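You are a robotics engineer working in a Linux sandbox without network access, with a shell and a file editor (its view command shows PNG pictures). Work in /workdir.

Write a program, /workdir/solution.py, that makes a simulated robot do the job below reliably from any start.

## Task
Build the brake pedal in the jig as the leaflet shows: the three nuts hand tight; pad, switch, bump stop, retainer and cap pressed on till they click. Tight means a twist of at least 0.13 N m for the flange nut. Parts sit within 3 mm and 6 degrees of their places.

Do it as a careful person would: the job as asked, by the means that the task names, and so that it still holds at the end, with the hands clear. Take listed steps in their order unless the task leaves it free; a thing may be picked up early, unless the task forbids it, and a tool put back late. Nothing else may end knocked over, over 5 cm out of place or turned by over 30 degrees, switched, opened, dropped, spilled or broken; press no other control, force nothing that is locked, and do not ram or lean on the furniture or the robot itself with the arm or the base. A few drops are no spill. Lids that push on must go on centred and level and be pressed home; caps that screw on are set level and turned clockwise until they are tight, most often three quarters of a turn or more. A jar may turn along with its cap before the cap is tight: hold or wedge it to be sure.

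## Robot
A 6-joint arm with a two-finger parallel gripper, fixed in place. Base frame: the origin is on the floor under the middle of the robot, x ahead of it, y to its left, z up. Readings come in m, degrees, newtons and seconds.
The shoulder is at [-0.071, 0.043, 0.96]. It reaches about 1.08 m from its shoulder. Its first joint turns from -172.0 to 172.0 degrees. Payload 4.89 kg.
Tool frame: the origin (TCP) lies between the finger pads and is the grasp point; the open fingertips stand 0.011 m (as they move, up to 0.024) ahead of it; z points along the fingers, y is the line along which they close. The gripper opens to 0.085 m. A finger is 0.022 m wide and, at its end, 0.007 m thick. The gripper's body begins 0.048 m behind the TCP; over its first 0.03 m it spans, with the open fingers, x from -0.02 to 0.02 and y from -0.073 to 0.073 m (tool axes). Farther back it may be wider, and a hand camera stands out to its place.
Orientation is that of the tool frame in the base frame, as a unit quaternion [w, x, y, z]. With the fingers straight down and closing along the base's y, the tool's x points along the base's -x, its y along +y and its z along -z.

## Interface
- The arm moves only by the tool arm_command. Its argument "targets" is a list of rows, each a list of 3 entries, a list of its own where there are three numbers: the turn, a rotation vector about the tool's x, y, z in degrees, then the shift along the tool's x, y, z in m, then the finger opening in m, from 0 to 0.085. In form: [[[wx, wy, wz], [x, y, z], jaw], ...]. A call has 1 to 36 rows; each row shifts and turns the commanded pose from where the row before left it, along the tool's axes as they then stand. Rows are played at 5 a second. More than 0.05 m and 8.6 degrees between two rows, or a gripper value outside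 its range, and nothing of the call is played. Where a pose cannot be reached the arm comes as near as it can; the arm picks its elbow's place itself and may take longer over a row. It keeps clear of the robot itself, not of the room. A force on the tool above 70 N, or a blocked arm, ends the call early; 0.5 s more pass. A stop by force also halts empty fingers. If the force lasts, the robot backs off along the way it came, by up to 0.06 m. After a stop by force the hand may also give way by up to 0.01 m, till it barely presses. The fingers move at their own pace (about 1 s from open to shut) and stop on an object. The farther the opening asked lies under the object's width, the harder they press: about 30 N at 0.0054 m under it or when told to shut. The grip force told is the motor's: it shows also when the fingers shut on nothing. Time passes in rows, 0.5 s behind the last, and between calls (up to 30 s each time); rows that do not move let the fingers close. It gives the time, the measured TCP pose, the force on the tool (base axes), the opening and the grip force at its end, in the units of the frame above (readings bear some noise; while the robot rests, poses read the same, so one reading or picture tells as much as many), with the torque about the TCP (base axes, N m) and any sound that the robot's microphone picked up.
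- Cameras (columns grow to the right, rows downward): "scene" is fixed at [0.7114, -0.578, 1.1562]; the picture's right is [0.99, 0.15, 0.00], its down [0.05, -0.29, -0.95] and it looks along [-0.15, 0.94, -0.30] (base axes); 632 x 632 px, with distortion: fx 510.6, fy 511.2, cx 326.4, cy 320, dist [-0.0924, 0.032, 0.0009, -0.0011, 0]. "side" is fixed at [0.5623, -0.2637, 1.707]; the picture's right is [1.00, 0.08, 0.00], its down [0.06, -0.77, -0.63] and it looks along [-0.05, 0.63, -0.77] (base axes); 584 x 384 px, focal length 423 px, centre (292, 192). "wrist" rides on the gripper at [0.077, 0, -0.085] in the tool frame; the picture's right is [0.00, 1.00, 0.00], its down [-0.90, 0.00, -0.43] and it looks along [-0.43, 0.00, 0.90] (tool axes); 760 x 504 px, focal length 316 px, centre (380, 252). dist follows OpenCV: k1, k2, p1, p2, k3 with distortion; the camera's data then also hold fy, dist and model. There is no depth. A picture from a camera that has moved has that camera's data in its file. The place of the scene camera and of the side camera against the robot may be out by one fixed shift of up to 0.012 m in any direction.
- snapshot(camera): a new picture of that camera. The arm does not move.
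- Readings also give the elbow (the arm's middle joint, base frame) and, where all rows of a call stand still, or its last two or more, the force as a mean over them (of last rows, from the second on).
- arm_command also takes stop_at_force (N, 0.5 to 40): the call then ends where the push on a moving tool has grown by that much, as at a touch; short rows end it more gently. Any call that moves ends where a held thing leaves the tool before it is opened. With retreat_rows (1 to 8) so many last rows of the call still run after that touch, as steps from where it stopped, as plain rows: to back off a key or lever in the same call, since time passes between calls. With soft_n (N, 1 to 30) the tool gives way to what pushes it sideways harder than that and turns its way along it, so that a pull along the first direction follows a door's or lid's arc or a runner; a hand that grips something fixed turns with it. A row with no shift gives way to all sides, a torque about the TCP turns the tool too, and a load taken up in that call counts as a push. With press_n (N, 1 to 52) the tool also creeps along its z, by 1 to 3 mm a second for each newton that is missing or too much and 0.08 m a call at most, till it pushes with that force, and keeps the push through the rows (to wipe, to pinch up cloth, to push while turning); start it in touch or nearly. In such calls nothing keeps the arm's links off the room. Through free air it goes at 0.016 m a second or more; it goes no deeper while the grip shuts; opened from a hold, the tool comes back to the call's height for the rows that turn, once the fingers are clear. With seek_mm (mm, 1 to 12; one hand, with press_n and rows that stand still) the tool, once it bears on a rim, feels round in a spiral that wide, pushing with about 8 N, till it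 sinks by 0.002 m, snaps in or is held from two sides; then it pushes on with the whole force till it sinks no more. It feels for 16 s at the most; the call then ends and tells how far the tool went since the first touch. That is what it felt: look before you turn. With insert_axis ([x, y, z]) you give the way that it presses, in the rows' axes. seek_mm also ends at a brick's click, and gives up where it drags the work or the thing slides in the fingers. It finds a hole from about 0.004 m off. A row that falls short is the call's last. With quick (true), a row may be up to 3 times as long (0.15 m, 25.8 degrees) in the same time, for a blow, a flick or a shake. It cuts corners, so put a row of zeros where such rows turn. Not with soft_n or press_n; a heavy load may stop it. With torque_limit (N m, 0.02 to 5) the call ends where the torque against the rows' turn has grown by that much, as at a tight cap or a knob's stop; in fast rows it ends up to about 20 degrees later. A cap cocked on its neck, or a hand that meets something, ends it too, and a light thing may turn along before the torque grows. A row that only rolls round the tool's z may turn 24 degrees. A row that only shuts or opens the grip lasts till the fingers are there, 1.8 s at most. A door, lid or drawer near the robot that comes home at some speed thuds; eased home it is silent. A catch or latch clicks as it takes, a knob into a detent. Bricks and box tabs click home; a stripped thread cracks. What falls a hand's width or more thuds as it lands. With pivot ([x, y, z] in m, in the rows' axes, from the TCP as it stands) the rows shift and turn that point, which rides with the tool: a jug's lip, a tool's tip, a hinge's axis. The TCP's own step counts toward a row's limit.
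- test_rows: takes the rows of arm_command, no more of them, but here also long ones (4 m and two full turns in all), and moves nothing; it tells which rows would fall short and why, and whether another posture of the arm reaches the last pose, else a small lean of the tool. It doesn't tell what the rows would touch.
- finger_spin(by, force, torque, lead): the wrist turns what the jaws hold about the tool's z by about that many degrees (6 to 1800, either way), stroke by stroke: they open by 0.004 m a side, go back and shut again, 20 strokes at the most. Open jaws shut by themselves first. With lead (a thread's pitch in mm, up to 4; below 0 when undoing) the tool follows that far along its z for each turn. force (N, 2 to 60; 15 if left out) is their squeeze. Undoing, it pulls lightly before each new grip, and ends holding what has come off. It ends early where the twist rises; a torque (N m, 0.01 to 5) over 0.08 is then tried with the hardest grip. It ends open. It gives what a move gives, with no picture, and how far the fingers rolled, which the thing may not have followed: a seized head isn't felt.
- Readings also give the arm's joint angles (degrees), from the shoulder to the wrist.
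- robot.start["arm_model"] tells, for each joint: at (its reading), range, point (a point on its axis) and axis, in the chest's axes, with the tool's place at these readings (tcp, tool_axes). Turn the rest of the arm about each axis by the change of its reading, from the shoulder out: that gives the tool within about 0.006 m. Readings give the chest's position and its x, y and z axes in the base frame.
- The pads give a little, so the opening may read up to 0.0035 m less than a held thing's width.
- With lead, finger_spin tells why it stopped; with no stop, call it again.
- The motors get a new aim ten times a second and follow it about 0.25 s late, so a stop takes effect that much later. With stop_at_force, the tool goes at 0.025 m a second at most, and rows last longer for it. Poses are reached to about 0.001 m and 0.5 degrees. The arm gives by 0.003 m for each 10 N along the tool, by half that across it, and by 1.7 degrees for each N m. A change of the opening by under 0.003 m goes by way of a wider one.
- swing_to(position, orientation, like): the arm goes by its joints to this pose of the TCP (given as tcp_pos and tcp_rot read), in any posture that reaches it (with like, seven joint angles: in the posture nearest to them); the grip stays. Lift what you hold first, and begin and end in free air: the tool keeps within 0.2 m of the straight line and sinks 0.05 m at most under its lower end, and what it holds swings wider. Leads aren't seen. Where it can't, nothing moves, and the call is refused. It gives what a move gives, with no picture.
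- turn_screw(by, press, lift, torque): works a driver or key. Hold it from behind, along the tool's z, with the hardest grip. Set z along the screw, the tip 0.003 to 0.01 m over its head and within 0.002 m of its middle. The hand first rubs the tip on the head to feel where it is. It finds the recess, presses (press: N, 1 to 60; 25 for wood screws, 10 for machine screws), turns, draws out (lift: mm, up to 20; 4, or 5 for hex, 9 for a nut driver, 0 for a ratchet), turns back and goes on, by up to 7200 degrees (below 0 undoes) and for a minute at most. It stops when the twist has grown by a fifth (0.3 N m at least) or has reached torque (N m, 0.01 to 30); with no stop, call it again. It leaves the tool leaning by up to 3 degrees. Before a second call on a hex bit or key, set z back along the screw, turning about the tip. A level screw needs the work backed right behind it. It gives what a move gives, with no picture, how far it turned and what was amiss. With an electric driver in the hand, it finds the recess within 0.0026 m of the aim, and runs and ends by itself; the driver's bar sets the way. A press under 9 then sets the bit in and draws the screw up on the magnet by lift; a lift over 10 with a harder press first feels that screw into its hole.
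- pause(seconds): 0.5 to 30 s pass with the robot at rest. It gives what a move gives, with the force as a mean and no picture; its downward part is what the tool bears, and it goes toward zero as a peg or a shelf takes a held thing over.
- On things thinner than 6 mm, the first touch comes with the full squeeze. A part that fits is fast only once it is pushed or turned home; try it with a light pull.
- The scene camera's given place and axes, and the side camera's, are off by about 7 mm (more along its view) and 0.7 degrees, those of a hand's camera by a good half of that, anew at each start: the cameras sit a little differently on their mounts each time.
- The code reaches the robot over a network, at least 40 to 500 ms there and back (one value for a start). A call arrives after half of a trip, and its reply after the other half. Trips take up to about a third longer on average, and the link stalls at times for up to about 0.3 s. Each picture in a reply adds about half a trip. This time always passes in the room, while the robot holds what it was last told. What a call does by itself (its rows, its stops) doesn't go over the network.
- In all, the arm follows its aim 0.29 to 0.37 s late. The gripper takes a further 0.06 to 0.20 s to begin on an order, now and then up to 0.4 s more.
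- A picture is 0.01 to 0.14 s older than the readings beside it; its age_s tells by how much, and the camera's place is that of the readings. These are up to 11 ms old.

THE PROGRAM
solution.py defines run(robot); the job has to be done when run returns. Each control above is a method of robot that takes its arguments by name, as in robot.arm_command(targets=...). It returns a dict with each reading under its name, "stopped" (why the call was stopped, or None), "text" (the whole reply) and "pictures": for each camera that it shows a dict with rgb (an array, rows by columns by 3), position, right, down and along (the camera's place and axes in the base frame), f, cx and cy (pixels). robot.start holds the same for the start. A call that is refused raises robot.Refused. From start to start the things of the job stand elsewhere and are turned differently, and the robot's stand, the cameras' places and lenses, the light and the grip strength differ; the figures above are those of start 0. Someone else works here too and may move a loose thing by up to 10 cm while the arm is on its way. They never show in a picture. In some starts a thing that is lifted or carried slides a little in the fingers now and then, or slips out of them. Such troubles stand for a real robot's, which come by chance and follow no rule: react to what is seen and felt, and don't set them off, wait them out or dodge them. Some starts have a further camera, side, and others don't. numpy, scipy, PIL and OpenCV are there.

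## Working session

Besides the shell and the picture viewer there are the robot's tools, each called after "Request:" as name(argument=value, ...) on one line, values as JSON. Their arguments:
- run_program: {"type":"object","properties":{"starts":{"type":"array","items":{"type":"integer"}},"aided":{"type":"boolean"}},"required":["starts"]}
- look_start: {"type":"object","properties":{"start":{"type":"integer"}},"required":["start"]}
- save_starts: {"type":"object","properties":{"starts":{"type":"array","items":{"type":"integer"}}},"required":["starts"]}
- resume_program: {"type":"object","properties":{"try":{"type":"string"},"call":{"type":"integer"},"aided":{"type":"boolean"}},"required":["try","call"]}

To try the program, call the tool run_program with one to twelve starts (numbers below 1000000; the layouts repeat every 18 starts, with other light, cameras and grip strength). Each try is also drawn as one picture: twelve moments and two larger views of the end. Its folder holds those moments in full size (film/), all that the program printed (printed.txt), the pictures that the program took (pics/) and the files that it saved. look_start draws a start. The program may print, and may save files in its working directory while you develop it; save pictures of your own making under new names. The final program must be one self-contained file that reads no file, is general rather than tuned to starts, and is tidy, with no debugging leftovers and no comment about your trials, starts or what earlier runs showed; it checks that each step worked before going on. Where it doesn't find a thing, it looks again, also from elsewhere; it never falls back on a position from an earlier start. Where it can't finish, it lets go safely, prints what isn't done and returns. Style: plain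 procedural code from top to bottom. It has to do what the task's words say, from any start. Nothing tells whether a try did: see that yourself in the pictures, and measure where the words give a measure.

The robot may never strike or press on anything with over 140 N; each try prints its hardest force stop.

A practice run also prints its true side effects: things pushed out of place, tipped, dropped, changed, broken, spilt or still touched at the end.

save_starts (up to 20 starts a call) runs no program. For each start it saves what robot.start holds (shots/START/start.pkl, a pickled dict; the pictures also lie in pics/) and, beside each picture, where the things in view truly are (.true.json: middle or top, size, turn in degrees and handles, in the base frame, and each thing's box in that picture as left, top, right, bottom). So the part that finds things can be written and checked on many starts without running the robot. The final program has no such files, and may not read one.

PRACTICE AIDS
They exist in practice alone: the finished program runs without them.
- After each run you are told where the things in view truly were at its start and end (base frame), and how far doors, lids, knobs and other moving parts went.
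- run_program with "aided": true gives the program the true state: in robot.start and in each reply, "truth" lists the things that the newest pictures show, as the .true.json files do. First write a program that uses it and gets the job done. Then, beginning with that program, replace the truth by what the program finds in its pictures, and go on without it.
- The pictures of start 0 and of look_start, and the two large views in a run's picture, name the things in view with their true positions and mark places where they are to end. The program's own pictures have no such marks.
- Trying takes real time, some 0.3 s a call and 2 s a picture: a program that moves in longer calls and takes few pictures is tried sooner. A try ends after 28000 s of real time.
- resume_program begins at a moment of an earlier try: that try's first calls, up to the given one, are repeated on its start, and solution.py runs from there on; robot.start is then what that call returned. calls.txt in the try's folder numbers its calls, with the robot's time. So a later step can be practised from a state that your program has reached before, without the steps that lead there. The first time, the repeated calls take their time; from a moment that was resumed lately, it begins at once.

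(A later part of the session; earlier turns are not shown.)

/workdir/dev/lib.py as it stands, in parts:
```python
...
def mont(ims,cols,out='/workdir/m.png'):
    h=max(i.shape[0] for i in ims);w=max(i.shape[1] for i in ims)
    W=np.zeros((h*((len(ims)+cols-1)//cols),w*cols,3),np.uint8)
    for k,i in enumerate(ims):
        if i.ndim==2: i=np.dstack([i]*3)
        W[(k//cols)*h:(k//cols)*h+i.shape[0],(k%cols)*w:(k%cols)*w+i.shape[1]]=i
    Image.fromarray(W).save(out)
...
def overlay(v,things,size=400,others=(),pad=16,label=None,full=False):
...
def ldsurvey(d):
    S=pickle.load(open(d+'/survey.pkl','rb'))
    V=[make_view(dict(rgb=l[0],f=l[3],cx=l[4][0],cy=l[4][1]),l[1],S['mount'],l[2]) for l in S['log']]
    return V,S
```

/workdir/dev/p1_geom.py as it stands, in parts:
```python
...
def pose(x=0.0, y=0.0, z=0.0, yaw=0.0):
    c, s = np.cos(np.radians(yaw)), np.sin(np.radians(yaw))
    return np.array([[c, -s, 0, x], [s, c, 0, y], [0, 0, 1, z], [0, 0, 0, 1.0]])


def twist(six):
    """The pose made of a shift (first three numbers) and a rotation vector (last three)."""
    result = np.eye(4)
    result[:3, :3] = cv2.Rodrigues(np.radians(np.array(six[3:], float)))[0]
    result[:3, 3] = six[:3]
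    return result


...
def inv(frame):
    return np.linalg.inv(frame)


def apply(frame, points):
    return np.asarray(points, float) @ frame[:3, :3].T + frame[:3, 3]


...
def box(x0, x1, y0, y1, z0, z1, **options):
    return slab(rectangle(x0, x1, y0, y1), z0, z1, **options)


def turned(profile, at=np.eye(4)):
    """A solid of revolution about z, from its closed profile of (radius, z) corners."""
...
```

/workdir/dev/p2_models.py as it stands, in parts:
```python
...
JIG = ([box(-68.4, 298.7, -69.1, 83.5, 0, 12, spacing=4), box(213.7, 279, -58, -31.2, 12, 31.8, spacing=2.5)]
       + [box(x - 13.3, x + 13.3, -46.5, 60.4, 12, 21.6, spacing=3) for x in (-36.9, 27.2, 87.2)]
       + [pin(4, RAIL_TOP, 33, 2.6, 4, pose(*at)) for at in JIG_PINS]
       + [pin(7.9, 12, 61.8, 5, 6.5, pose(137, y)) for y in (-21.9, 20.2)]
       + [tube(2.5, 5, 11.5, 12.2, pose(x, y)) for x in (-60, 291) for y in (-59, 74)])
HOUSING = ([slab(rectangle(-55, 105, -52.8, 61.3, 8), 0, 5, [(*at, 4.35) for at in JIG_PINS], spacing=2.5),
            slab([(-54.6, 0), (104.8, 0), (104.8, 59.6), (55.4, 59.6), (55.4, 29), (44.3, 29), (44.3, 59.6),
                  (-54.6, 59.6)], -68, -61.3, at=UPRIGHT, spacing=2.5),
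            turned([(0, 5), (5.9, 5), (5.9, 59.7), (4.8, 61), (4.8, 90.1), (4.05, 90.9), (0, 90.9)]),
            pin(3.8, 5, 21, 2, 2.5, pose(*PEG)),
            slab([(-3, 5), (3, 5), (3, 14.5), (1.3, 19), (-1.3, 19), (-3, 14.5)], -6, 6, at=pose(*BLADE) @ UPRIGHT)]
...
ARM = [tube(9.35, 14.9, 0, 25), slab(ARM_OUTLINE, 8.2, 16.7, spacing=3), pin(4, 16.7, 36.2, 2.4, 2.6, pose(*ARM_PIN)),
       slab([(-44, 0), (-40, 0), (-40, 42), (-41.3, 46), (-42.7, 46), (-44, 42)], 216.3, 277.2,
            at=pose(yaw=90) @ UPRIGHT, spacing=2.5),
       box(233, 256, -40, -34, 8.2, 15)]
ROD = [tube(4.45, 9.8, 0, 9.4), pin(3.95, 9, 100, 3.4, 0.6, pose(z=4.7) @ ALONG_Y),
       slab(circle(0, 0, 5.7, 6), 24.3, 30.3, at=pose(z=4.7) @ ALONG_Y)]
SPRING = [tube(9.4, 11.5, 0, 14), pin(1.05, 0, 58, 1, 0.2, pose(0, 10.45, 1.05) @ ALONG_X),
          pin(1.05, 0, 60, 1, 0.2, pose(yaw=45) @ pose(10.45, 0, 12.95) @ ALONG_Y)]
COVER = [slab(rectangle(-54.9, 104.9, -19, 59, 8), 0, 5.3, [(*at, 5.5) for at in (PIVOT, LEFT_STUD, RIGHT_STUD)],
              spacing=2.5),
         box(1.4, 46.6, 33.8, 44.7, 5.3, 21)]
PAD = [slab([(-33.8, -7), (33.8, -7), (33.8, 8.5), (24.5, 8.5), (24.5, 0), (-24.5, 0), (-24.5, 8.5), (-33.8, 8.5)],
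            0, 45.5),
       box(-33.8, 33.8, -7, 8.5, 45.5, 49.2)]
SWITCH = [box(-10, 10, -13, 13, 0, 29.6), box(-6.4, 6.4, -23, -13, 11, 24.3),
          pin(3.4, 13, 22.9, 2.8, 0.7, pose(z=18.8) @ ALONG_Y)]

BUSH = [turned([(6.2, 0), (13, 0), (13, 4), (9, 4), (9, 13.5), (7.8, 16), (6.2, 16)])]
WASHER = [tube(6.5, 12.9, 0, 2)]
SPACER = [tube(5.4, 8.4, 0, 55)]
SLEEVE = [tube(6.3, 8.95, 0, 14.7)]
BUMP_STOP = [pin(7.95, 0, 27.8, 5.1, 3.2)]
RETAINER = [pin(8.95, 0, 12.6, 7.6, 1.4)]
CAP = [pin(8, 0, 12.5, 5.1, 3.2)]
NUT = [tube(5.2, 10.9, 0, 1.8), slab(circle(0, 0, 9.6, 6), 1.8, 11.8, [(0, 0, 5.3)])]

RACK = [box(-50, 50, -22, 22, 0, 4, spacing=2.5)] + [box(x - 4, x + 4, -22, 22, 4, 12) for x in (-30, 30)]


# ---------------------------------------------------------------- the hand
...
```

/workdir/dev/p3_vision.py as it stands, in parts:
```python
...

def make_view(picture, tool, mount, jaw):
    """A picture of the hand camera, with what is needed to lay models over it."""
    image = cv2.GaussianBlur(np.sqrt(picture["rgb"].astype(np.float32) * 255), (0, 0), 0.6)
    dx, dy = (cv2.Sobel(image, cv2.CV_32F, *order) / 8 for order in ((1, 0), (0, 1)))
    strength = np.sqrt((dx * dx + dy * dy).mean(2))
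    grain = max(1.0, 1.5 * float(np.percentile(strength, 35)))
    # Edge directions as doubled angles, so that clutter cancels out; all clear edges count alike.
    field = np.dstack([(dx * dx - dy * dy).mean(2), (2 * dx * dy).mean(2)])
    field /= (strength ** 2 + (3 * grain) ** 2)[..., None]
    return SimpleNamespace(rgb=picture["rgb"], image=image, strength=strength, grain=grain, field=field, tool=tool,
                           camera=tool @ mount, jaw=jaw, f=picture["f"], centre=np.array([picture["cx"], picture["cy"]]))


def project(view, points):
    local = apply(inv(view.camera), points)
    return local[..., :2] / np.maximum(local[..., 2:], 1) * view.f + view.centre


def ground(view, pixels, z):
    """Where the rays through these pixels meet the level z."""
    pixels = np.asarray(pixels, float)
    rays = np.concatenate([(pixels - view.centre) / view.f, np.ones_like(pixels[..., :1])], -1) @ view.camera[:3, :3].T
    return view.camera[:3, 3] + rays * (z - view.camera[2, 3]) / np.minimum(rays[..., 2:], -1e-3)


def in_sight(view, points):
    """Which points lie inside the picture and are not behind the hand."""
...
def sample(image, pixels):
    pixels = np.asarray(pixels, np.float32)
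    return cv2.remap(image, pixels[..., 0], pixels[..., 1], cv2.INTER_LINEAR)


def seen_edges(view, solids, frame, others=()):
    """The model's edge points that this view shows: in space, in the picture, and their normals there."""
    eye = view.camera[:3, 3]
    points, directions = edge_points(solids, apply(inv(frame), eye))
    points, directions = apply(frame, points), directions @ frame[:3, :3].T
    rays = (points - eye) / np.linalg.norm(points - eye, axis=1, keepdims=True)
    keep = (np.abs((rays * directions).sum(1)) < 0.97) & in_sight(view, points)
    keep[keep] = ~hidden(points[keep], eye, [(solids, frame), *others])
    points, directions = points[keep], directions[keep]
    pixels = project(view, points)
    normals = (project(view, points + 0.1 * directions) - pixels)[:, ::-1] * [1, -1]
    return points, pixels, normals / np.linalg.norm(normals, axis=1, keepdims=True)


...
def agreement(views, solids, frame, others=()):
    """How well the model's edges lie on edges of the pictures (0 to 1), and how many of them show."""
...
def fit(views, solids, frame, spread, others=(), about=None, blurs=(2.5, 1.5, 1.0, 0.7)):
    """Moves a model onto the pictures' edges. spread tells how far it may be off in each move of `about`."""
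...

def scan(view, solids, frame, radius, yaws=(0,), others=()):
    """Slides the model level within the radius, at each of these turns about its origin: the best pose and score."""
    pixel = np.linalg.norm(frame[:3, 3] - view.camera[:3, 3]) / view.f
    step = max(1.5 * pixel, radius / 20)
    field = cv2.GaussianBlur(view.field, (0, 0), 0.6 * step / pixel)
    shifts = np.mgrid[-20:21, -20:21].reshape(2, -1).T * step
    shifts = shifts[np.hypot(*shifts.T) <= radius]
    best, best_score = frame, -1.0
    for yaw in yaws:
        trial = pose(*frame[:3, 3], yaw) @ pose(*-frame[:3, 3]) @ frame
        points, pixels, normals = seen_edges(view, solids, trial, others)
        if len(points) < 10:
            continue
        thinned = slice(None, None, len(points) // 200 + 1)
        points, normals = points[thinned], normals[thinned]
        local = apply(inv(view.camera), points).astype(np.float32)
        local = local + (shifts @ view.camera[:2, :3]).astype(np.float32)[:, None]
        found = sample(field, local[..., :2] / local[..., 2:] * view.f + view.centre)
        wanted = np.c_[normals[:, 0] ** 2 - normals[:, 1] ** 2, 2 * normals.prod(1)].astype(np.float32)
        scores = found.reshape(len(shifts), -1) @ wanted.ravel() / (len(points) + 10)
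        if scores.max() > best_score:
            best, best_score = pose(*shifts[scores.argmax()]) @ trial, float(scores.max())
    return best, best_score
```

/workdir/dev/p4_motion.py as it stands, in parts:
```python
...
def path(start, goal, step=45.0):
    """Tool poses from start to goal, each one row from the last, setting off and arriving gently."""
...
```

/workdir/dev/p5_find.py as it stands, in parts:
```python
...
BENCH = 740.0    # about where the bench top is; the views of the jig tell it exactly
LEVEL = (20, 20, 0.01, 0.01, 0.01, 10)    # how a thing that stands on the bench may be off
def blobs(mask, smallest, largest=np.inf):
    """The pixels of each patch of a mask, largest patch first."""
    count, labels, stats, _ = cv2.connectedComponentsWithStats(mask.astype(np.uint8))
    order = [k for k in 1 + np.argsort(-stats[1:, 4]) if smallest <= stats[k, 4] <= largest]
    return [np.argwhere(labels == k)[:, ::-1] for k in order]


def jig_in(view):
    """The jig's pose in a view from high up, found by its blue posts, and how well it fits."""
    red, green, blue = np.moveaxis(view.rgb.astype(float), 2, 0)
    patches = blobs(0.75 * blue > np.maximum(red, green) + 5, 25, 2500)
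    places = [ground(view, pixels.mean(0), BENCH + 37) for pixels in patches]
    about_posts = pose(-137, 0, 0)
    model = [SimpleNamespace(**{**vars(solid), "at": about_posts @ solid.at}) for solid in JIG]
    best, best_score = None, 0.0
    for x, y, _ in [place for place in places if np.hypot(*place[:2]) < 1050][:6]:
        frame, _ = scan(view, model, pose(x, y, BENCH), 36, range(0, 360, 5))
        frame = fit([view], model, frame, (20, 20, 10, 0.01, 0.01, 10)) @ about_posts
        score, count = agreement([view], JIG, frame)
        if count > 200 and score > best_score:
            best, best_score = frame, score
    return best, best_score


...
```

View /workdir/m.png

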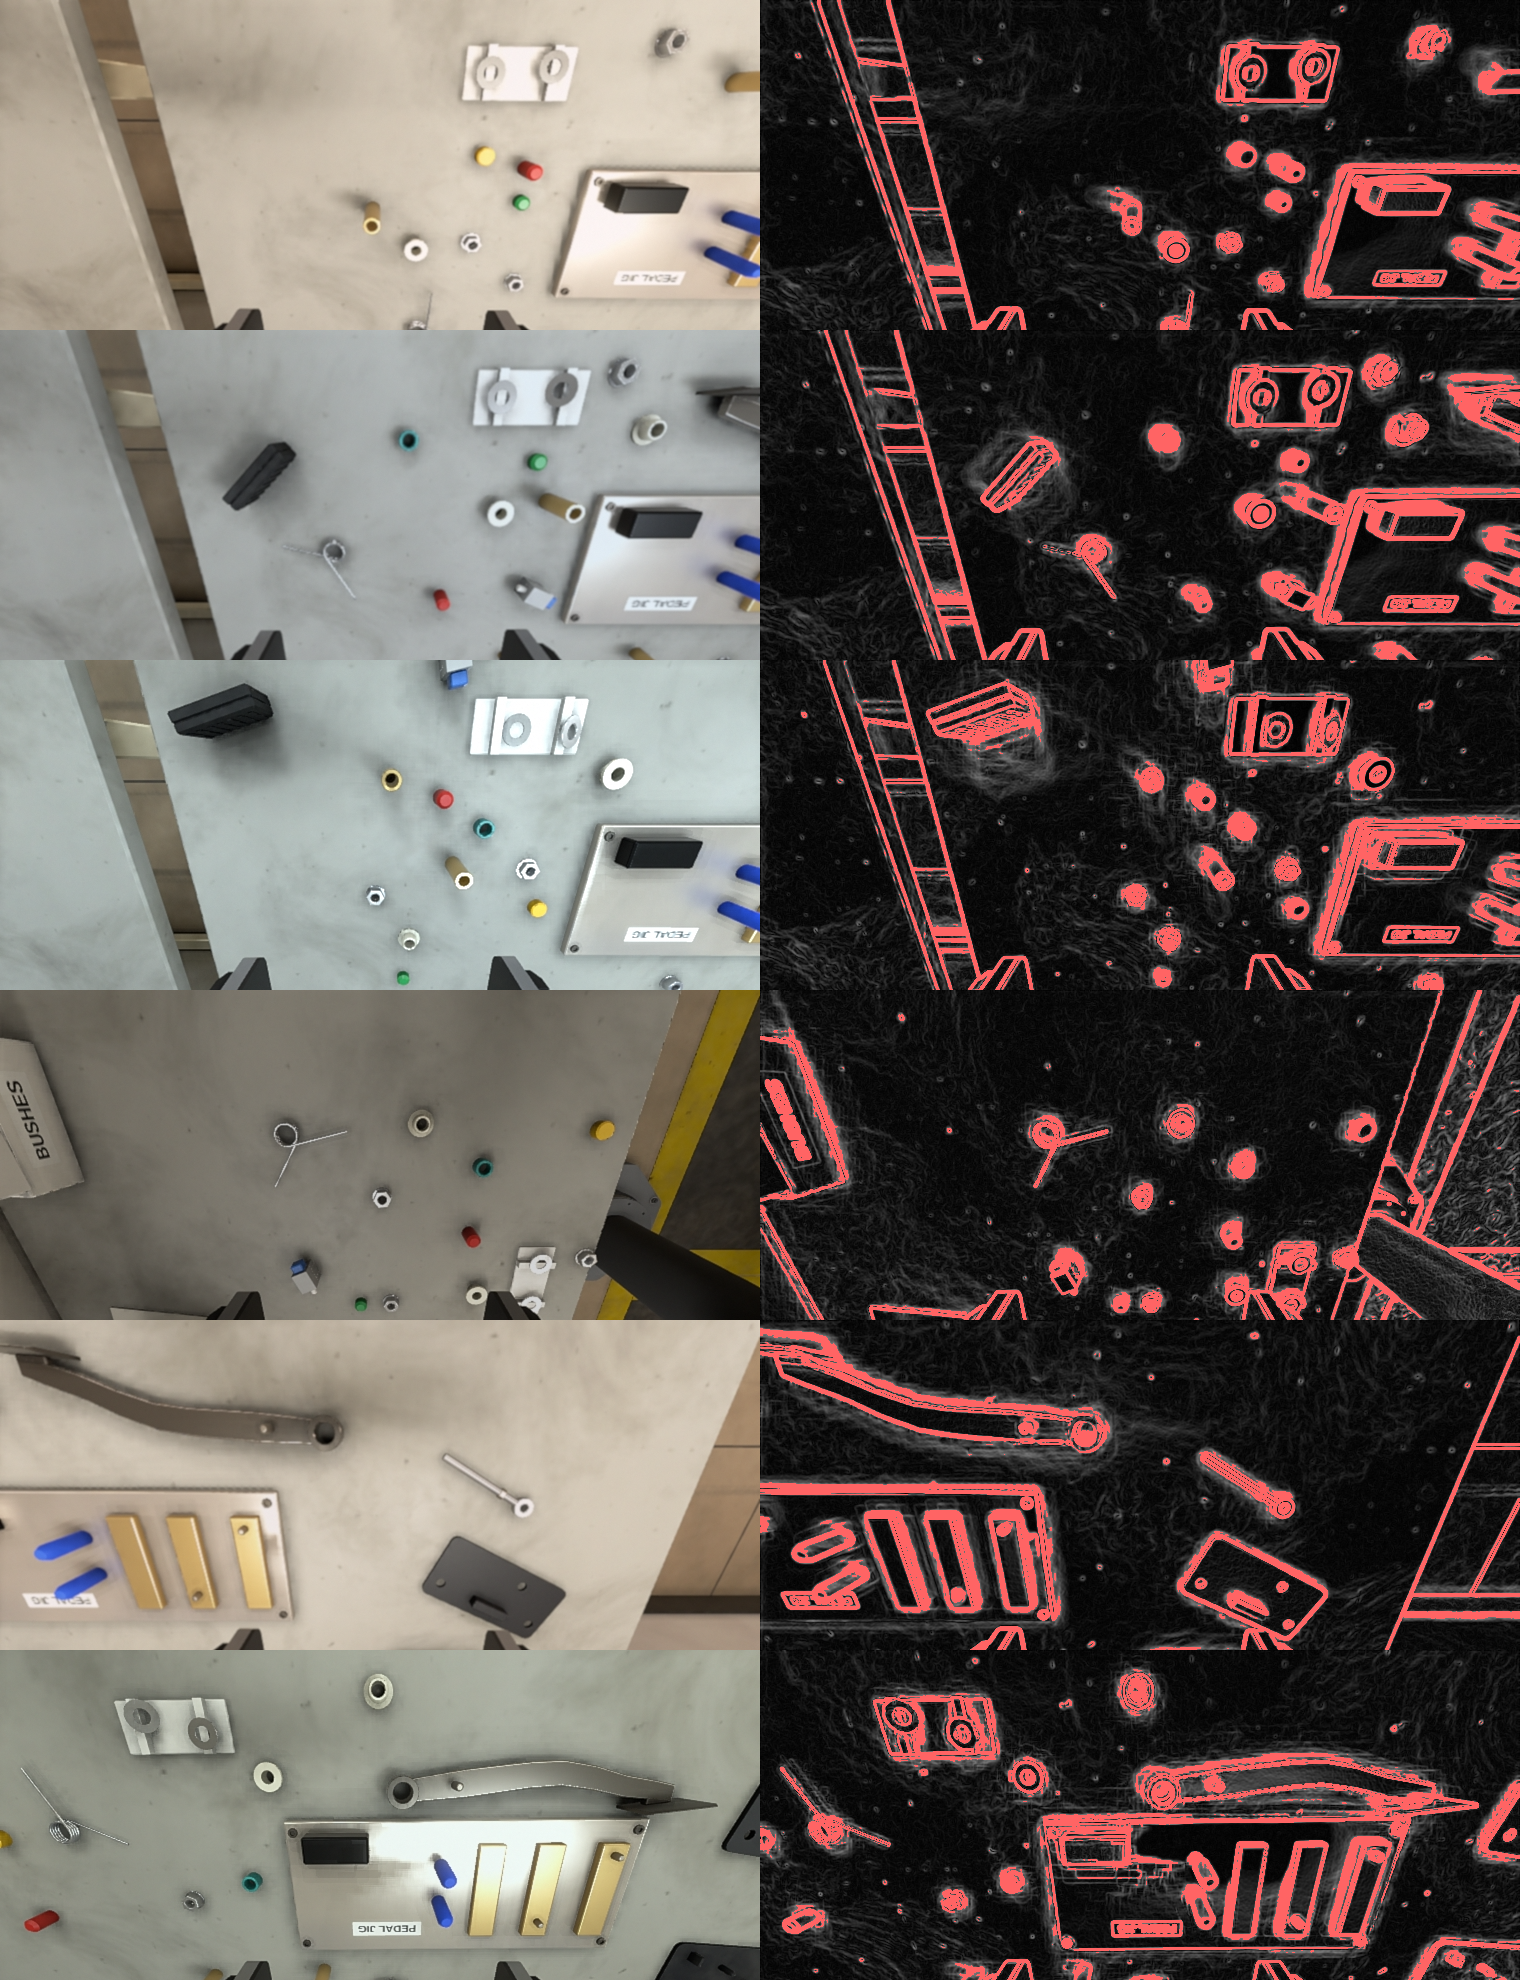

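```bash
cd /workdir/dev; python - <<'E'
s=open('p3_vision.py').read()
s=s.replace('''def scan(view, solids, frame, radius, yaws=(0,), others=()):
    """Slides the model level within the radius, at each of these turns about its origin: the best pose and score."""
    pixel = np.linalg.norm(frame[:3, 3] - view.camera[:3, 3]) / view.f
''','''def scan(view, solids, frame, radius, yaws=(0,), others=(), about=(0, 0, 0)):
    """Slides the model level within the radius, at each of these turns about a point of it: the best pose and score."""
    centre = apply(frame, about)
    pixel = np.linalg.norm(centre - view.camera[:3, 3]) / view.f
''')
s=s.replace("trial = pose(*frame[:3, 3], yaw) @ pose(*-frame[:3, 3]) @ frame","trial = pose(*centre, yaw) @ pose(*-centre) @ frame")
s=s.replace('''def seen_edges(''','''def silhouette(view, things):
    """The part of the picture that these things cover, each a pair of (solids, pose)."""
    mask = np.zeros(view.rgb.shape[:2], np.uint8)
    for solids, frame in things:
        for solid in solids:
            points = apply(frame @ solid.at, solid.edges[:, :3])
            points = points[apply(inv(view.camera), points)[:, 2] > 10]
            if len(points):
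                cv2.fillConvexPoly(mask, cv2.convexHull(np.round(project(view, points)).astype(np.int32)), 1)
    return mask


def seen_edges(''')
open('p3_vision.py','w').write(s)
s=open('p5_find.py').read()
s=s.replace('''    about_posts = pose(-137, 0, 0)
    model = [SimpleNamespace(**{**vars(solid), "at": about_posts @ solid.at}) for solid in JIG]
''','')
s=s.replace('''        frame, _ = scan(view, model, pose(x, y, BENCH), 36, range(0, 360, 5))
        frame = fit([view], model, frame, (20, 20, 10, 0.01, 0.01, 10)) @ about_posts
''','''        frame, _ = scan(view, JIG, pose(x - 137, y, BENCH), 36, range(0, 360, 5), about=(137, 0, 0))
        frame = fit([view], JIG, frame, (20, 20, 10, 0.01, 0.01, 10))
''')
open('p5_find.py','w').write(s)
s=open('p2_models.py').read()
s=s.replace('''BUSH = [turned([(6.2, 0), (13, 0), (13, 4), (9, 4), (9, 13.5), (7.8, 16), (6.2, 16)])]
''','''LOWER_BUSH = [turned([(6.2, 0), (13, 0), (13, 4), (9, 4), (9, 13.5), (7.8, 16), (6.2, 16)])]
UPPER_BUSH = [turned([(6.2, 0), (7.8, 0), (9, 2.5), (9, 12), (13, 12), (13, 16), (6.2, 16)])]
''')
s=s.replace('''for x in (-30, 30)]
''','''for x in (-30, 30)]
LEAFLET = [box(-210, 210, 0, 297, -3, 0, at=twist([0, 0, 5, 60, 0, 0]), spacing=5)]
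''')
open('p2_models.py','w').write(s)
E
cd ..; cat > dev/c5.py <<'E'
import sys; sys.path.insert(0,'/workdir/dev')
from lib import *
CELL=2.0
def busy_part(view):
    edges=cv2.morphologyEx((view.strength>4*view.grain).astype(np.uint8),cv2.MORPH_CLOSE,np.ones((3,3),np.uint8))
    count,labels,stats,_=cv2.connectedComponentsWithStats(1-edges,connectivity=4)
    shade=view.image.mean(2)
    bench=np.median(shade[:270][edges[:270]==0])
    level=ndimage.mean(shade,labels,range(count))/bench
    clear=(stats[:,4]>500)&(level>0.82)&(level<1.1);clear[0]=False
    return (~clear[labels]).astype(np.uint8)
def footprints(views,jig,things):
    grid=apply(jig,np.dstack([*np.meshgrid(np.arange(-450,800,CELL),np.arange(-280,350,CELL)),np.full((315,625),3.)]))
    seen=np.zeros(grid.shape[:2]);votes=seen.copy()
    for v in views:
        px=project(v,grid)
        shows=in_sight(v,grid)&(sample(cv2.dilate(silhouette(v,things),np.ones((7,7),np.uint8)),px)==0)&(np.hypot(*(grid-v.camera[:3,3]).transpose(2,0,1)[:2])<1.25*(v.camera[2,3]-jig[2,3]))
        seen+=shows;votes+=shows*sample(busy_part(v),px)
    return votes,seen
ims=[]
for d in sorted(glob.glob('runs/00[89]_*'))[:8]:
    V,S=ldsurvey(d);jig=S['jig'];v=V[1];t=time.time()
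    f,sc=scan(v,LEAFLET,jig@pose(115,230,0),150,range(-16,17,2))
    f,sc2=scan(v,LEAFLET,f,20,(-1,0,1))
    votes,seen=footprints(V[7:],jig,[(JIG,jig),(LEAFLET,f)])
    print(time.time()-t)
    im=np.dstack([votes/np.maximum(seen,1)*255,(votes>0.7*seen)*255,seen*30]).astype(np.uint8)[::-1]
    ims.append(im)
mont(ims,2)
E
python dev/c5.py
```

```text
4.987193584442139
4.6554811000823975
4.859654426574707
4.980920076370239
4.551745891571045
4.456841707229614
4.65288519859314
4.95757794380188
```

View /workdir/m.png

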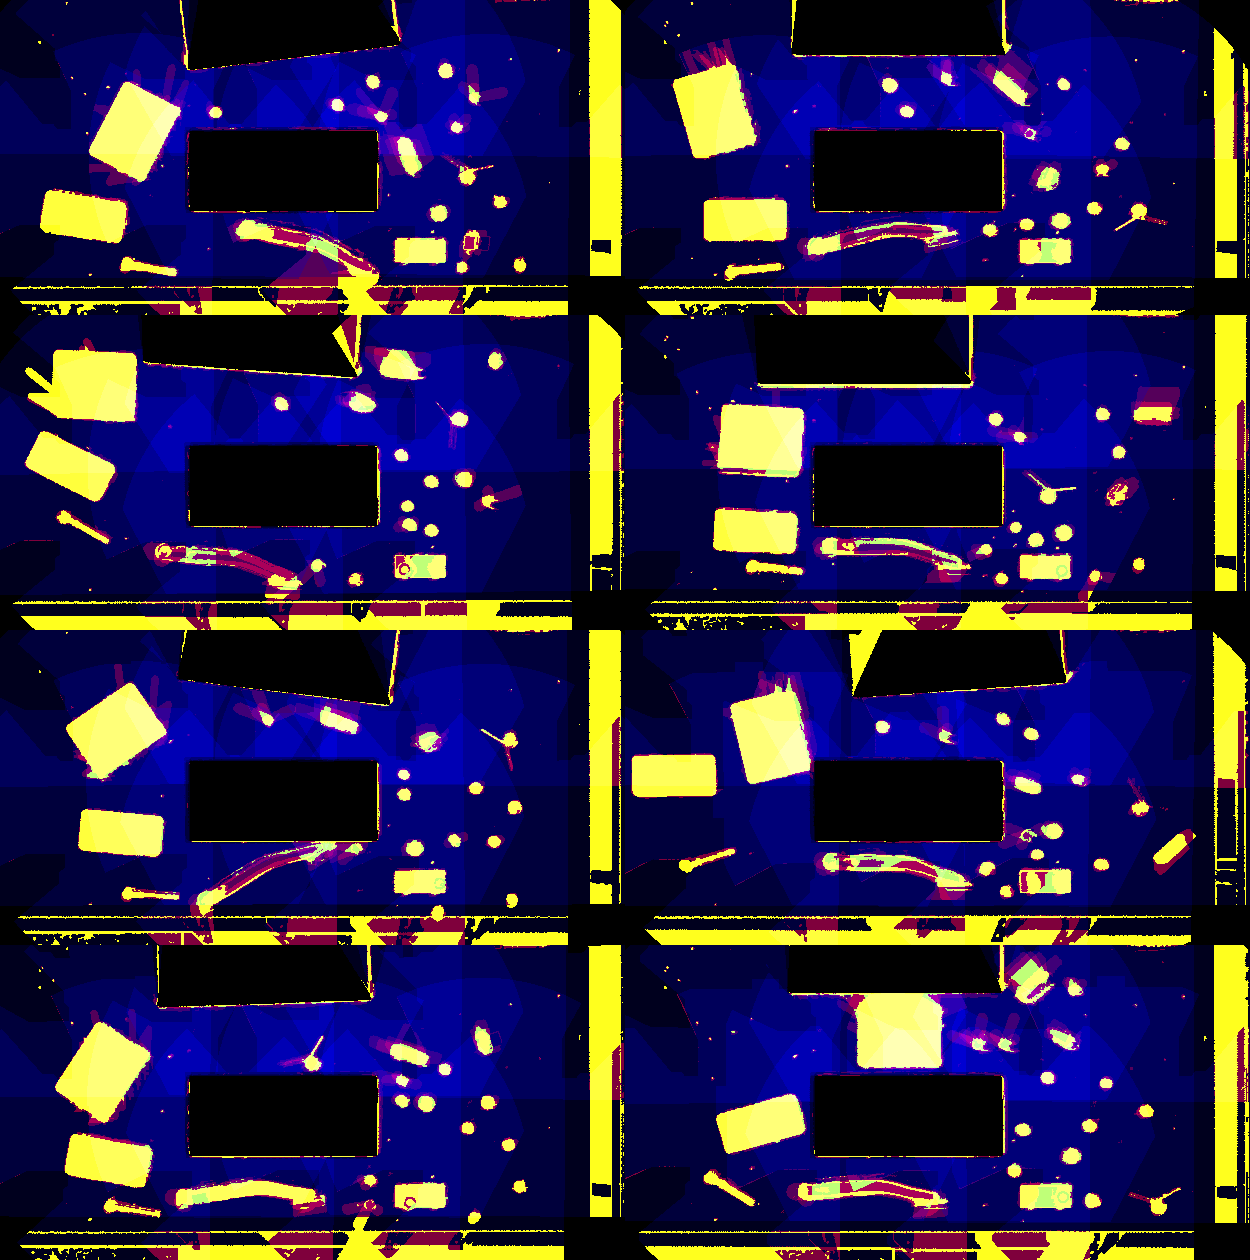

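```bash
cd /workdir/dev; cat > p6_parts.py <<'E'


# ---------------------------------------------------------------- finding the parts

def kind(solids, count, size, colour, period=0):
    """size: the least and greatest length of its footprint; period: the turn that repeats it (0 if round)."""
    points = np.vstack([apply(solid.at, solid.edges[:, :3]) for solid in solids])
    low, high = points.min(0), points.max(0)
    return SimpleNamespace(solids=solids, count=count, size=size, colour=np.array(colour, float), period=period,
                           middle=np.r_[(low + high)[:2] / 2, 0], height=high[2], points=points)


# Colours are given against the bench's: the log of brightness, of red over green and of blue over green.
KINDS = {
    "housing": kind(HOUSING, 1, (130, 420), (-1.2, 0, 0.1), 360),
    "cover": kind(COVER, 1, (130, 420), (-1.0, 0, 0.1), 360),
    "arm": kind(ARM, 1, (130, 420), (-0.3, 0.05, 0), 360),
    "rack": kind(RACK, 1, (80, 200), (0.15, 0, 0), 180),
    "rod": kind(ROD, 1, (60, 200), (0, 0, 0), 360),
    "pad": kind(PAD, 1, (50, 200), (-1.6, 0, 0), 360),
    "switch": kind(SWITCH, 1, (20, 110), (-0.2, 0, 0.1), 360),
    "spring": kind(SPRING, 1, (14, 120), (0, 0, 0), 360),
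    "spacer": kind(SPACER, 2, (8, 110), (-0.3, 0.25, -0.6)),
    "bump stop": kind(BUMP_STOP, 1, (8, 90), (-0.8, 1.3, 0)),
    "retainer": kind(RETAINER, 1, (8, 90), (-0.1, 0.2, -1.2)),
    "sleeve": kind(SLEEVE, 1, (8, 90), (-0.9, -1.0, 0)),
    "cap": kind(CAP, 1, (8, 90), (-0.6, -1.0, -0.6)),
    "lower bush": kind(LOWER_BUSH, 1, (12, 90), (0, 0, -0.05)),
    "upper bush": kind(UPPER_BUSH, 1, (12, 90), (0.15, 0, -0.05)),
    "nut": kind(NUT, 3, (8, 90), (-0.2, 0, 0), 60),
    "washer": kind(WASHER, 2, (12, 90), (0, 0, 0)),
}
CELL = 2.0    # of the map of footprints


def bench_colour(view):
    """The colour of the bench where this view has it below the camera."""
    below = view.rgb[:260, 150:610].reshape(-1, 3).astype(float)
    smooth = view.strength[:260, 150:610].ravel() < 2 * view.grain
    grey = smooth & (np.ptp(below, axis=1) < 0.22 * below.max(1))
    return np.median(below[grey & (below.sum(1) > 0.7 * np.percentile(below.sum(1), 70))] if grey.any() else below, 0)


def tone(colours, bench):
    """Colours against the bench's, as in KINDS."""
    logs = np.log((colours + 4.0) / (bench + 4.0))
    return np.stack([logs.mean(-1), logs[..., 0] - logs[..., 1], logs[..., 2] - logs[..., 1]], -1)


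def not_bench(view):
    """The part of a picture that does not look like bare bench."""
    tones = tone(cv2.GaussianBlur(view.rgb, (0, 0), 1).astype(np.float32), view.bench.astype(np.float32))
    busy = (view.strength > 4 * view.grain) | (tones[..., 0] < -0.6) | (np.abs(tones[..., 1:]).max(2) > 0.16)
    busy = cv2.morphologyEx(busy.astype(np.uint8), cv2.MORPH_CLOSE, np.ones((7, 7), np.uint8))
    _, labels, stats, _ = cv2.connectedComponentsWithStats(1 - busy, connectivity=4)
    return (busy | (stats[:, 4] < 1200)[labels]).astype(np.uint8)


def footprints(rig, views, known):
    """Where something stands on the bench in most of the views: a list of point sets. Known things are left out."""
    x, y = np.meshgrid(np.arange(-500, 800, CELL), np.arange(-280, 400, CELL))
    grid = apply(rig.jig, np.dstack([x, y, np.full_like(x, 3)]))
    seen, votes = np.zeros(x.shape), np.zeros(x.shape)
    for view in views:
        pixels = project(view, grid)
        rays = grid - view.camera[:3, 3]
        shows = np.hypot(rays[..., 0], rays[..., 1]) < -1.25 * rays[..., 2]
        shows &= sample(cv2.dilate(silhouette(view, known), np.ones((7, 7), np.uint8)), pixels) == 0
        shows[shows] = in_sight(view, grid[shows])
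        seen += shows
        votes += shows * sample(not_bench(view), pixels)
    busy = votes > 0.6 * seen
    bench = np.zeros(x.shape, np.uint8)
    clear = blobs(cv2.erode(((seen > 0) & ~busy).astype(np.uint8), np.ones((3, 3), np.uint8)), 2000)
    near = [cells for cells in clear if np.abs(x[0, cells[:, 0]] - 115).min() < 560]
    if near:
        cv2.fillConvexPoly(bench, cv2.convexHull(np.vstack(near).astype(np.int32)), 1)
    standing = cv2.morphologyEx(bench * busy, cv2.MORPH_OPEN, np.ones((3, 3), np.uint8))
    return [grid[cells[:, 1], cells[:, 0]] for cells in blobs(standing, 14)]


def views_of(views, points, most=4):
    """Those views that show most of the points, and the steepest of these first."""
    def worth(view):
        ray = points.mean(0) - view.camera[:3, 3]
        return in_sight(view, points).mean() ** 3 * -ray[2] / (ray @ ray)
    worths = np.array([worth(view) for view in views])
    return [views[k] for k in np.argsort(-worths)[:most] if worths[k] > 0.15 * worths.max()]


def colour_of(views, solids, frame):
    """The tone of the picture inside a model's outline."""
    tones = [np.zeros((0, 3))]
    for view in views:
        rows, columns = np.nonzero(cv2.erode(silhouette(view, [(solids, frame)]), np.ones((2, 2), np.uint8)))
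        shows = in_sight(view, ground(view, np.c_[columns, rows], frame[2, 3] + 5))
        tones.append(tone(view.rgb[rows[shows], columns[shows]], view.bench))
    tones = np.vstack(tones)
    return np.median(tones, 0) if len(tones) else np.full(3, 9.0)


def likeness(views, name, frame, others):
    """How well a part at this pose explains the views, by its edges and its colour (0 to 1)."""
    sort = KINDS[name]
    off = (colour_of(views, sort.solids, frame) - sort.colour) / (0.35 + 0.5 * np.abs(sort.colour) - [0, 0.22, 0.22])
    return agreement(views, sort.solids, frame, others)[0] * np.exp(-0.125 * off @ off)


def match(views, name, centre, radius, others):
    """The pose near the centre at which a part of this kind, standing upright, fits the views best."""
    sort = KINDS[name]
    start = pose(*centre - sort.middle)
    yaws = np.arange(0, sort.period or 1, np.clip(500 / np.ptp(sort.points, axis=0).max(), 4, 15))
    if name == "spring":
        yaws = np.arange(0, 360, 3)
    frames = []
    for view in views[:2]:
        frame, _ = scan(view, sort.solids, start, radius, yaws, about=sort.middle)
        frames.append(fit(views, sort.solids, frame, LEVEL, others, about=frame @ pose(*sort.middle)))
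    scores = [likeness(views, name, frame, others) for frame in frames]
    return frames[int(np.argmax(scores))], max(scores)
E
python - <<'E'
s=open('p3_vision.py').read()
s=s.replace('''    return SimpleNamespace(rgb=picture["rgb"], image=image, strength=strength, grain=grain, field=field, tool=tool,
                           camera=tool @ mount, jaw=jaw, f=picture["f"], centre=np.array([picture["cx"], picture["cy"]]))
''','''    return SimpleNamespace(rgb=picture["rgb"], image=image, strength=strength, grain=grain, field=field, tool=tool,
                           camera=tool @ mount, jaw=jaw, f=picture["f"], centre=np.array([picture["cx"], picture["cy"]]),
                           bench=bench_colour(picture["rgb"], strength < 2 * grain))
''')
s=s.replace('''def make_view(''','''def bench_colour(rgb, smooth):
    """The colour of the light grey, smooth ground in the clear part of a picture."""
    colours = rgb[:270][smooth[:270]].astype(float)
    grey = colours[np.ptp(colours, axis=1) <= max(0.22, np.percentile(np.ptp(colours, axis=1) / (colours.max(1) + 1), 30))
                   * (colours.max(1) + 1)]
    return np.median(grey[grey.sum(1) >= 0.6 * np.percentile(grey.sum(1), 75)], 0)


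def make_view(''')
open('p3_vision.py','w').write(s)
s=open('p6_parts.py').read()
a=s.index('def bench_colour');b=s.index('def tone')
s=s[:a]+s[b:]
open('p6_parts.py','w').write(s)
E
cd ..; cat > dev/c6.py <<'E'
import sys; sys.path.insert(0,'/workdir/dev')
from lib import *
np.set_printoptions(suppress=True,linewidth=170,precision=2)
TN={'pedal housing':'housing','bare pedal arm':'arm','thrust washer':'washer','flanged bush':'bush','spacer tube':'spacer','push rod':'rod','spring sleeve':'sleeve','return spring':'spring','housing cover':'cover','ribbed pad':'pad','rod retainer':'retainer','bump stop':'bump stop','stop lamp switch':'switch'}
ims=[]
for d in sys.argv[1:]:
    V,S=ldsurvey(d);jig=S['jig'];v=V[1];t=time.time()
    f,sc=scan(v,LEAFLET,jig@pose(115,230,0),150,range(-16,17,2))
    f,sc2=scan(v,LEAFLET,f,20,(-1,0,1))
    rig=SimpleNamespace(jig=jig);known=[(JIG,jig),(LEAFLET,f)]
    F=footprints(rig,V[7:],known);print(d,len(F),round(time.time()-t,1))
    for P in F:
        (cx,cy),r=cv2.minEnclosingCircle(P[:,:2].astype(np.float32))
        c=np.array([cx,cy,jig[2,3]]);vs=views_of(V[7:],P[::len(P)//50+1])
        res=[]
        for n,k in KINDS.items():
            if k.size[0]<=2*r<=k.size[1]:
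                fr,sc=match(vs,n,c,max(10,0.6*r) if n!='spring' else 45,known);res.append((sc,n,fr))
        res.sort(key=lambda x:-x[0])
        if res:
            sc,n,fr=res[0]
            print(apply(inv(jig),c)[:2].round(),round(2*r),len(vs),[(n,round(float(s),2)) for s,n,_ in res[:3]],round(agreement(vs,KINDS[n].solids,fr,known)[0],2),colour_of(vs,KINDS[n].solids,fr))
            ims.append(overlay(vs[0],[(KINDS[n].solids,fr)],160,label=n))
    print(time.time()-t)
mont(ims,12)
E
python dev/c6.py runs/009_start1 runs/009_start11
```

```text
runs/009_start1 29 3.5
[-283.  205.] 242 3 [('housing', 0.58), ('cover', 0.24), ('arm', 0.14)] 0.59 [-1.09  0.    0.05]
[-311.   46.] 180 3 [('cover', 0.71), ('rod', 0.27), ('pad', 0.18)] 0.72 [-0.94 -0.01  0.06]
[   6. -155.] 301 3 [('arm', 0.47), ('cover', 0.14), ('housing', 0.11)] 0.5 [-0.62  0.04 -0.04]
[731.  64.] 392 1 [('housing', 0.17), ('arm', 0.15), ('cover', 0.05)] 0.2 [-0.34  0.02 -0.03]
[342. 251.] 105 4 [('pad', 0.49), ('spring', 0.18), ('rod', 0.14)] 0.49 [-1.4   0.02 -0.02]
[ 359. -153.] 60 3 [('upper bush', 0.34), ('washer', 0.33), ('pad', 0.29)] 0.36 [0.   0.   0.02]
[602. 369.] 152 3 [('rod', 0.25), ('cover', 0.24), ('rack', 0.21)] 0.29 [-0.39  0.01 -0.02]
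[270. 170.] 61 4 [('switch', 0.54), ('washer', 0.19), ('upper bush', 0.18)] 0.55 [-0.08 -0.01  0.04]
[-286.  -80.] 115 2 [('rod', 0.51), ('pad', 0.27), ('spring', 0.26)] 0.52 [-0.06 -0.01  0.05]
[268. 314.] 168 3 [('cover', 0.34), ('rod', 0.22), ('rack', 0.18)] 0.4 [-0.16  0.02 -0.02]
[ 426. -155.] 52 4 [('upper bush', 0.36), ('washer', 0.25), ('lower bush', 0.23)] 0.38 [ 0.12 -0.    0.04]
[593. 391.] 79 3 [('rod', 0.25), ('pad', 0.2), ('spring', 0.19)] 0.26 [-0.05  0.02 -0.  ]
[478.  21.] 38 4 [('upper bush', 0.68), ('washer', 0.28), ('lower bush', 0.24)] 0.71 [ 0.22 -0.02  0.03]
[466. 142.] 37 4 [('spring', 0.36), ('washer', 0.34), ('nut', 0.32)] 0.37 [-0.15 -0.01  0.03]
[540. 258.] 33 4 [('lower bush', 0.53), ('washer', 0.36), ('upper bush', 0.34)] 0.53 [-0.02  0.01 -0.04]
[ 101. -215.] 44 2 [('nut', 0.13), ('spring', 0.12), ('upper bush', 0.1)] 0.14 [-0.48  0.03 -0.02]
[528. -25.] 34 3 [('spacer', 0.62), ('retainer', 0.26), ('cap', 0.24)] 0.68 [-0.43  0.14 -0.32]
[ 261. -179.] 32 3 [('nut', 0.49), ('washer', 0.35), ('lower bush', 0.35)] 0.49 [-0.28  0.    0.02]
[113. 171.] 31 4 [('sleeve', 0.52), ('cap', 0.35), ('lower bush', 0.14)] 0.57 [-0.73 -0.49  0.01]
[369. -72.] 31 4 [('bump stop', 0.63), ('spacer', 0.15), ('switch', 0.12)] 0.67 [-0.71  0.91 -0.06]
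[411.  13.] 30 4 [('nut', 0.48), ('washer', 0.37), ('lower bush', 0.36)] 0.49 [-0.14 -0.01  0.04]
[352.  68.] 29 4 [('nut', 0.46), ('lower bush', 0.3), ('washer', 0.28)] 0.47 [-0.29 -0.01  0.03]
[412. -82.] 27 4 [('retainer', 0.65), ('cap', 0.29), ('lower bush', 0.18)] 0.69 [-0.18  0.12 -0.78]
[ 185. -153.] 28 4 [('spacer', 0.7), ('retainer', 0.27), ('cap', 0.26)] 0.75 [-0.47  0.15 -0.35]
[ 738. -172.] 36 1 [('spacer', 0.24), ('switch', 0.21), ('spring', 0.2)] 0.3 [-0.66  0.12 -0.16]
[364. -34.] 25 4 [('cap', 0.68), ('upper bush', 0.22), ('lower bush', 0.19)] 0.7 [-0.58 -0.74 -0.49]
[306.  12.] 48 4 [('spring', 0.12), ('retainer', 0.09), ('switch', 0.08)] 0.12 [ 0.02 -0.    0.  ]
[694. 354.] 16 1 [('spring', 0.22), ('spacer', 0.12), ('bump stop', 0.12)] 0.26 [-0.41  0.02 -0.03]
[306.  46.] 9 4 [('nut', 0.07), ('sleeve', 0.04), ('retainer', 0.04)] 0.07 [-0.11  0.   -0.01]
175.25188183784485
runs/009_start11 37 2.5
[-223.  145.] 207 4 [('housing', 0.68), ('cover', 0.28), ('arm', 0.13)] 0.69 [-1.01 -0.01  0.07]
[-209.  -56.] 177 3 [('cover', 0.77), ('pad', 0.2), ('housing', 0.12)] 0.78 [-0.98 -0.01  0.07]
[  82. -155.] 320 3 [('arm', 0.59), ('cover', 0.17), ('housing', 0.08)] 0.61 [-0.54  0.03 -0.03]
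[744.  69.] 403 2 [('cover', 0.15), ('arm', 0.1), ('housing', 0.05)] 0.17 [-0.45  0.03 -0.05]
[-224. -229.] 184 1 [('rod', 0.29), ('cover', 0.19), ('pad', 0.16)] 0.29 [ 0.08  0.   -0.  ]
[227. 166.] 83 4 [('pad', 0.56), ('rack', 0.27), ('rod', 0.23)] 0.56 [-1.41  0.01 -0.01]
[ 357. -155.] 54 3 [('upper bush', 0.41), ('switch', 0.29), ('washer', 0.28)] 0.42 [ 0.21 -0.    0.03]
[ 288. -231.] 129 1 [('pad', 0.62), ('rod', 0.08), ('rack', 0.06)] 0.63 [-1.13 -0.01  0.03]
[-150. -182.] 113 2 [('rod', 0.43), ('spring', 0.24), ('pad', 0.23)] 0.52 [-0.41 -0.01  0.02]
[ 425. -155.] 53 4 [('upper bush', 0.46), ('washer', 0.3), ('lower bush', 0.25)] 0.48 [ 0.32 -0.01  0.04]
[407. 127.] 49 4 [('switch', 0.56), ('lower bush', 0.18), ('nut', 0.17)] 0.59 [ 0.06 -0.02  0.04]
[593. 352.] 118 3 [('rod', 0.34), ('rack', 0.21), ('spring', 0.18)] 0.35 [-0.12  0.01 -0.01]
[586. 387.] 65 3 [('rod', 0.19), ('spring', 0.19), ('nut', 0.17)] 0.19 [ 0.02  0.01 -0.01]
[567. 122.] 45 4 [('spring', 0.56), ('nut', 0.33), ('washer', 0.28)] 0.59 [-0.17 -0.01  0.04]
[379. -88.] 36 4 [('upper bush', 0.75), ('washer', 0.33), ('lower bush', 0.27)] 0.78 [ 0.38 -0.01 -0.02]
[ 422. -223.] 42 2 [('nut', 0.66), ('lower bush', 0.44), ('retainer', 0.36)] 0.69 [ 0.01 -0.02  0.05]
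[339. 293.] 108 4 [('spring', 0.16), ('rod', 0.13), ('pad', 0.13)] 0.17 [-0.2   0.01 -0.03]
[578.  -6.] 29 3 [('lower bush', 0.67), ('washer', 0.55), ('upper bush', 0.42)] 0.67 [-0.03  0.01 -0.05]
[257. -86.] 34 4 [('spacer', 0.77), ('retainer', 0.26), ('cap', 0.26)] 0.81 [-0.46  0.16 -0.39]
[537. -76.] 29 3 [('sleeve', 0.71), ('cap', 0.43), ('bump stop', 0.18)] 0.75 [-0.85 -0.6   0.02]
[501.  31.] 28 3 [('nut', 0.49), ('lower bush', 0.38), ('washer', 0.34)] 0.5 [-0.29 -0.01  0.04]
[ 81. 173.] 37 4 [('spacer', 0.79), ('retainer', 0.28), ('cap', 0.26)] 0.85 [-0.49  0.15 -0.38]
[358.  18.] 26 4 [('nut', 0.56), ('lower bush', 0.4), ('retainer', 0.33)] 0.57 [-0.12 -0.02  0.04]
[ 572. -193.] 28 2 [('retainer', 0.62), ('spacer', 0.24), ('cap', 0.16)] 0.66 [-0.37  0.21 -1.24]
[458. -73.] 27 4 [('bump stop', 0.74), ('spacer', 0.19), ('switch', 0.15)] 0.8 [-0.85  1.06 -0.09]
[269. 369.] 39 4 [('spring', 0.21), ('switch', 0.17), ('nut', 0.14)] 0.22 [-0.13  0.02 -0.03]
[357.  59.] 23 4 [('cap', 0.78), ('upper bush', 0.23), ('lower bush', 0.21)] 0.79 [-0.66 -0.81 -0.51]
[ 738. -171.] 30 1 [('switch', 0.26), ('spacer', 0.23), ('bump stop', 0.17)] 0.43 [-0.66  0.12 -0.16]
[662. 379.] 39 2 [('spacer', 0.26), ('spring', 0.26), ('switch', 0.23)] 0.39 [ 0.08  0.01 -0.02]
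[-73. 382.] 34 3 [('switch', 0.36), ('spring', 0.3), ('spacer', 0.22)] 0.39 [-0.    0.   -0.01]
[331. 221.] 31 4 [('washer', 0.42), ('nut', 0.3), ('lower bush', 0.3)] 0.43 [ 0.2   0.01 -0.01]
[ 508. -226.] 20 1 [('spring', 0.19), ('spacer', 0.17), ('lower bush', 0.16)] 0.24 [-0.45 -0.02  0.05]
[ 371. -229.] 14 2 [('spring', 0.23), ('nut', 0.14), ('upper bush', 0.14)] 0.24 [-0.18 -0.01  0.02]
[ 485. -226.] 11 1 [('nut', 0.21), ('spacer', 0.17), ('cap', 0.15)] 0.22 [-0.42 -0.03  0.05]
[  30. -137.] 10 4 [('nut', 0.09), ('bump stop', 0.06), ('spacer', 0.05)] 0.1 [-0.37  0.04 -0.03]
[ 455. -227.] 8 2 [('nut', 0.08), ('retainer', 0.07), ('sleeve', 0.07)] 0.08 [-0.18  0.   -0.01]
[-78. 354.] 9 4 [('nut', 0.28), ('spacer', 0.24), ('sleeve', 0.17)] 0.31 [ 0.23  0.01 -0.  ]
157.50377464294434
```

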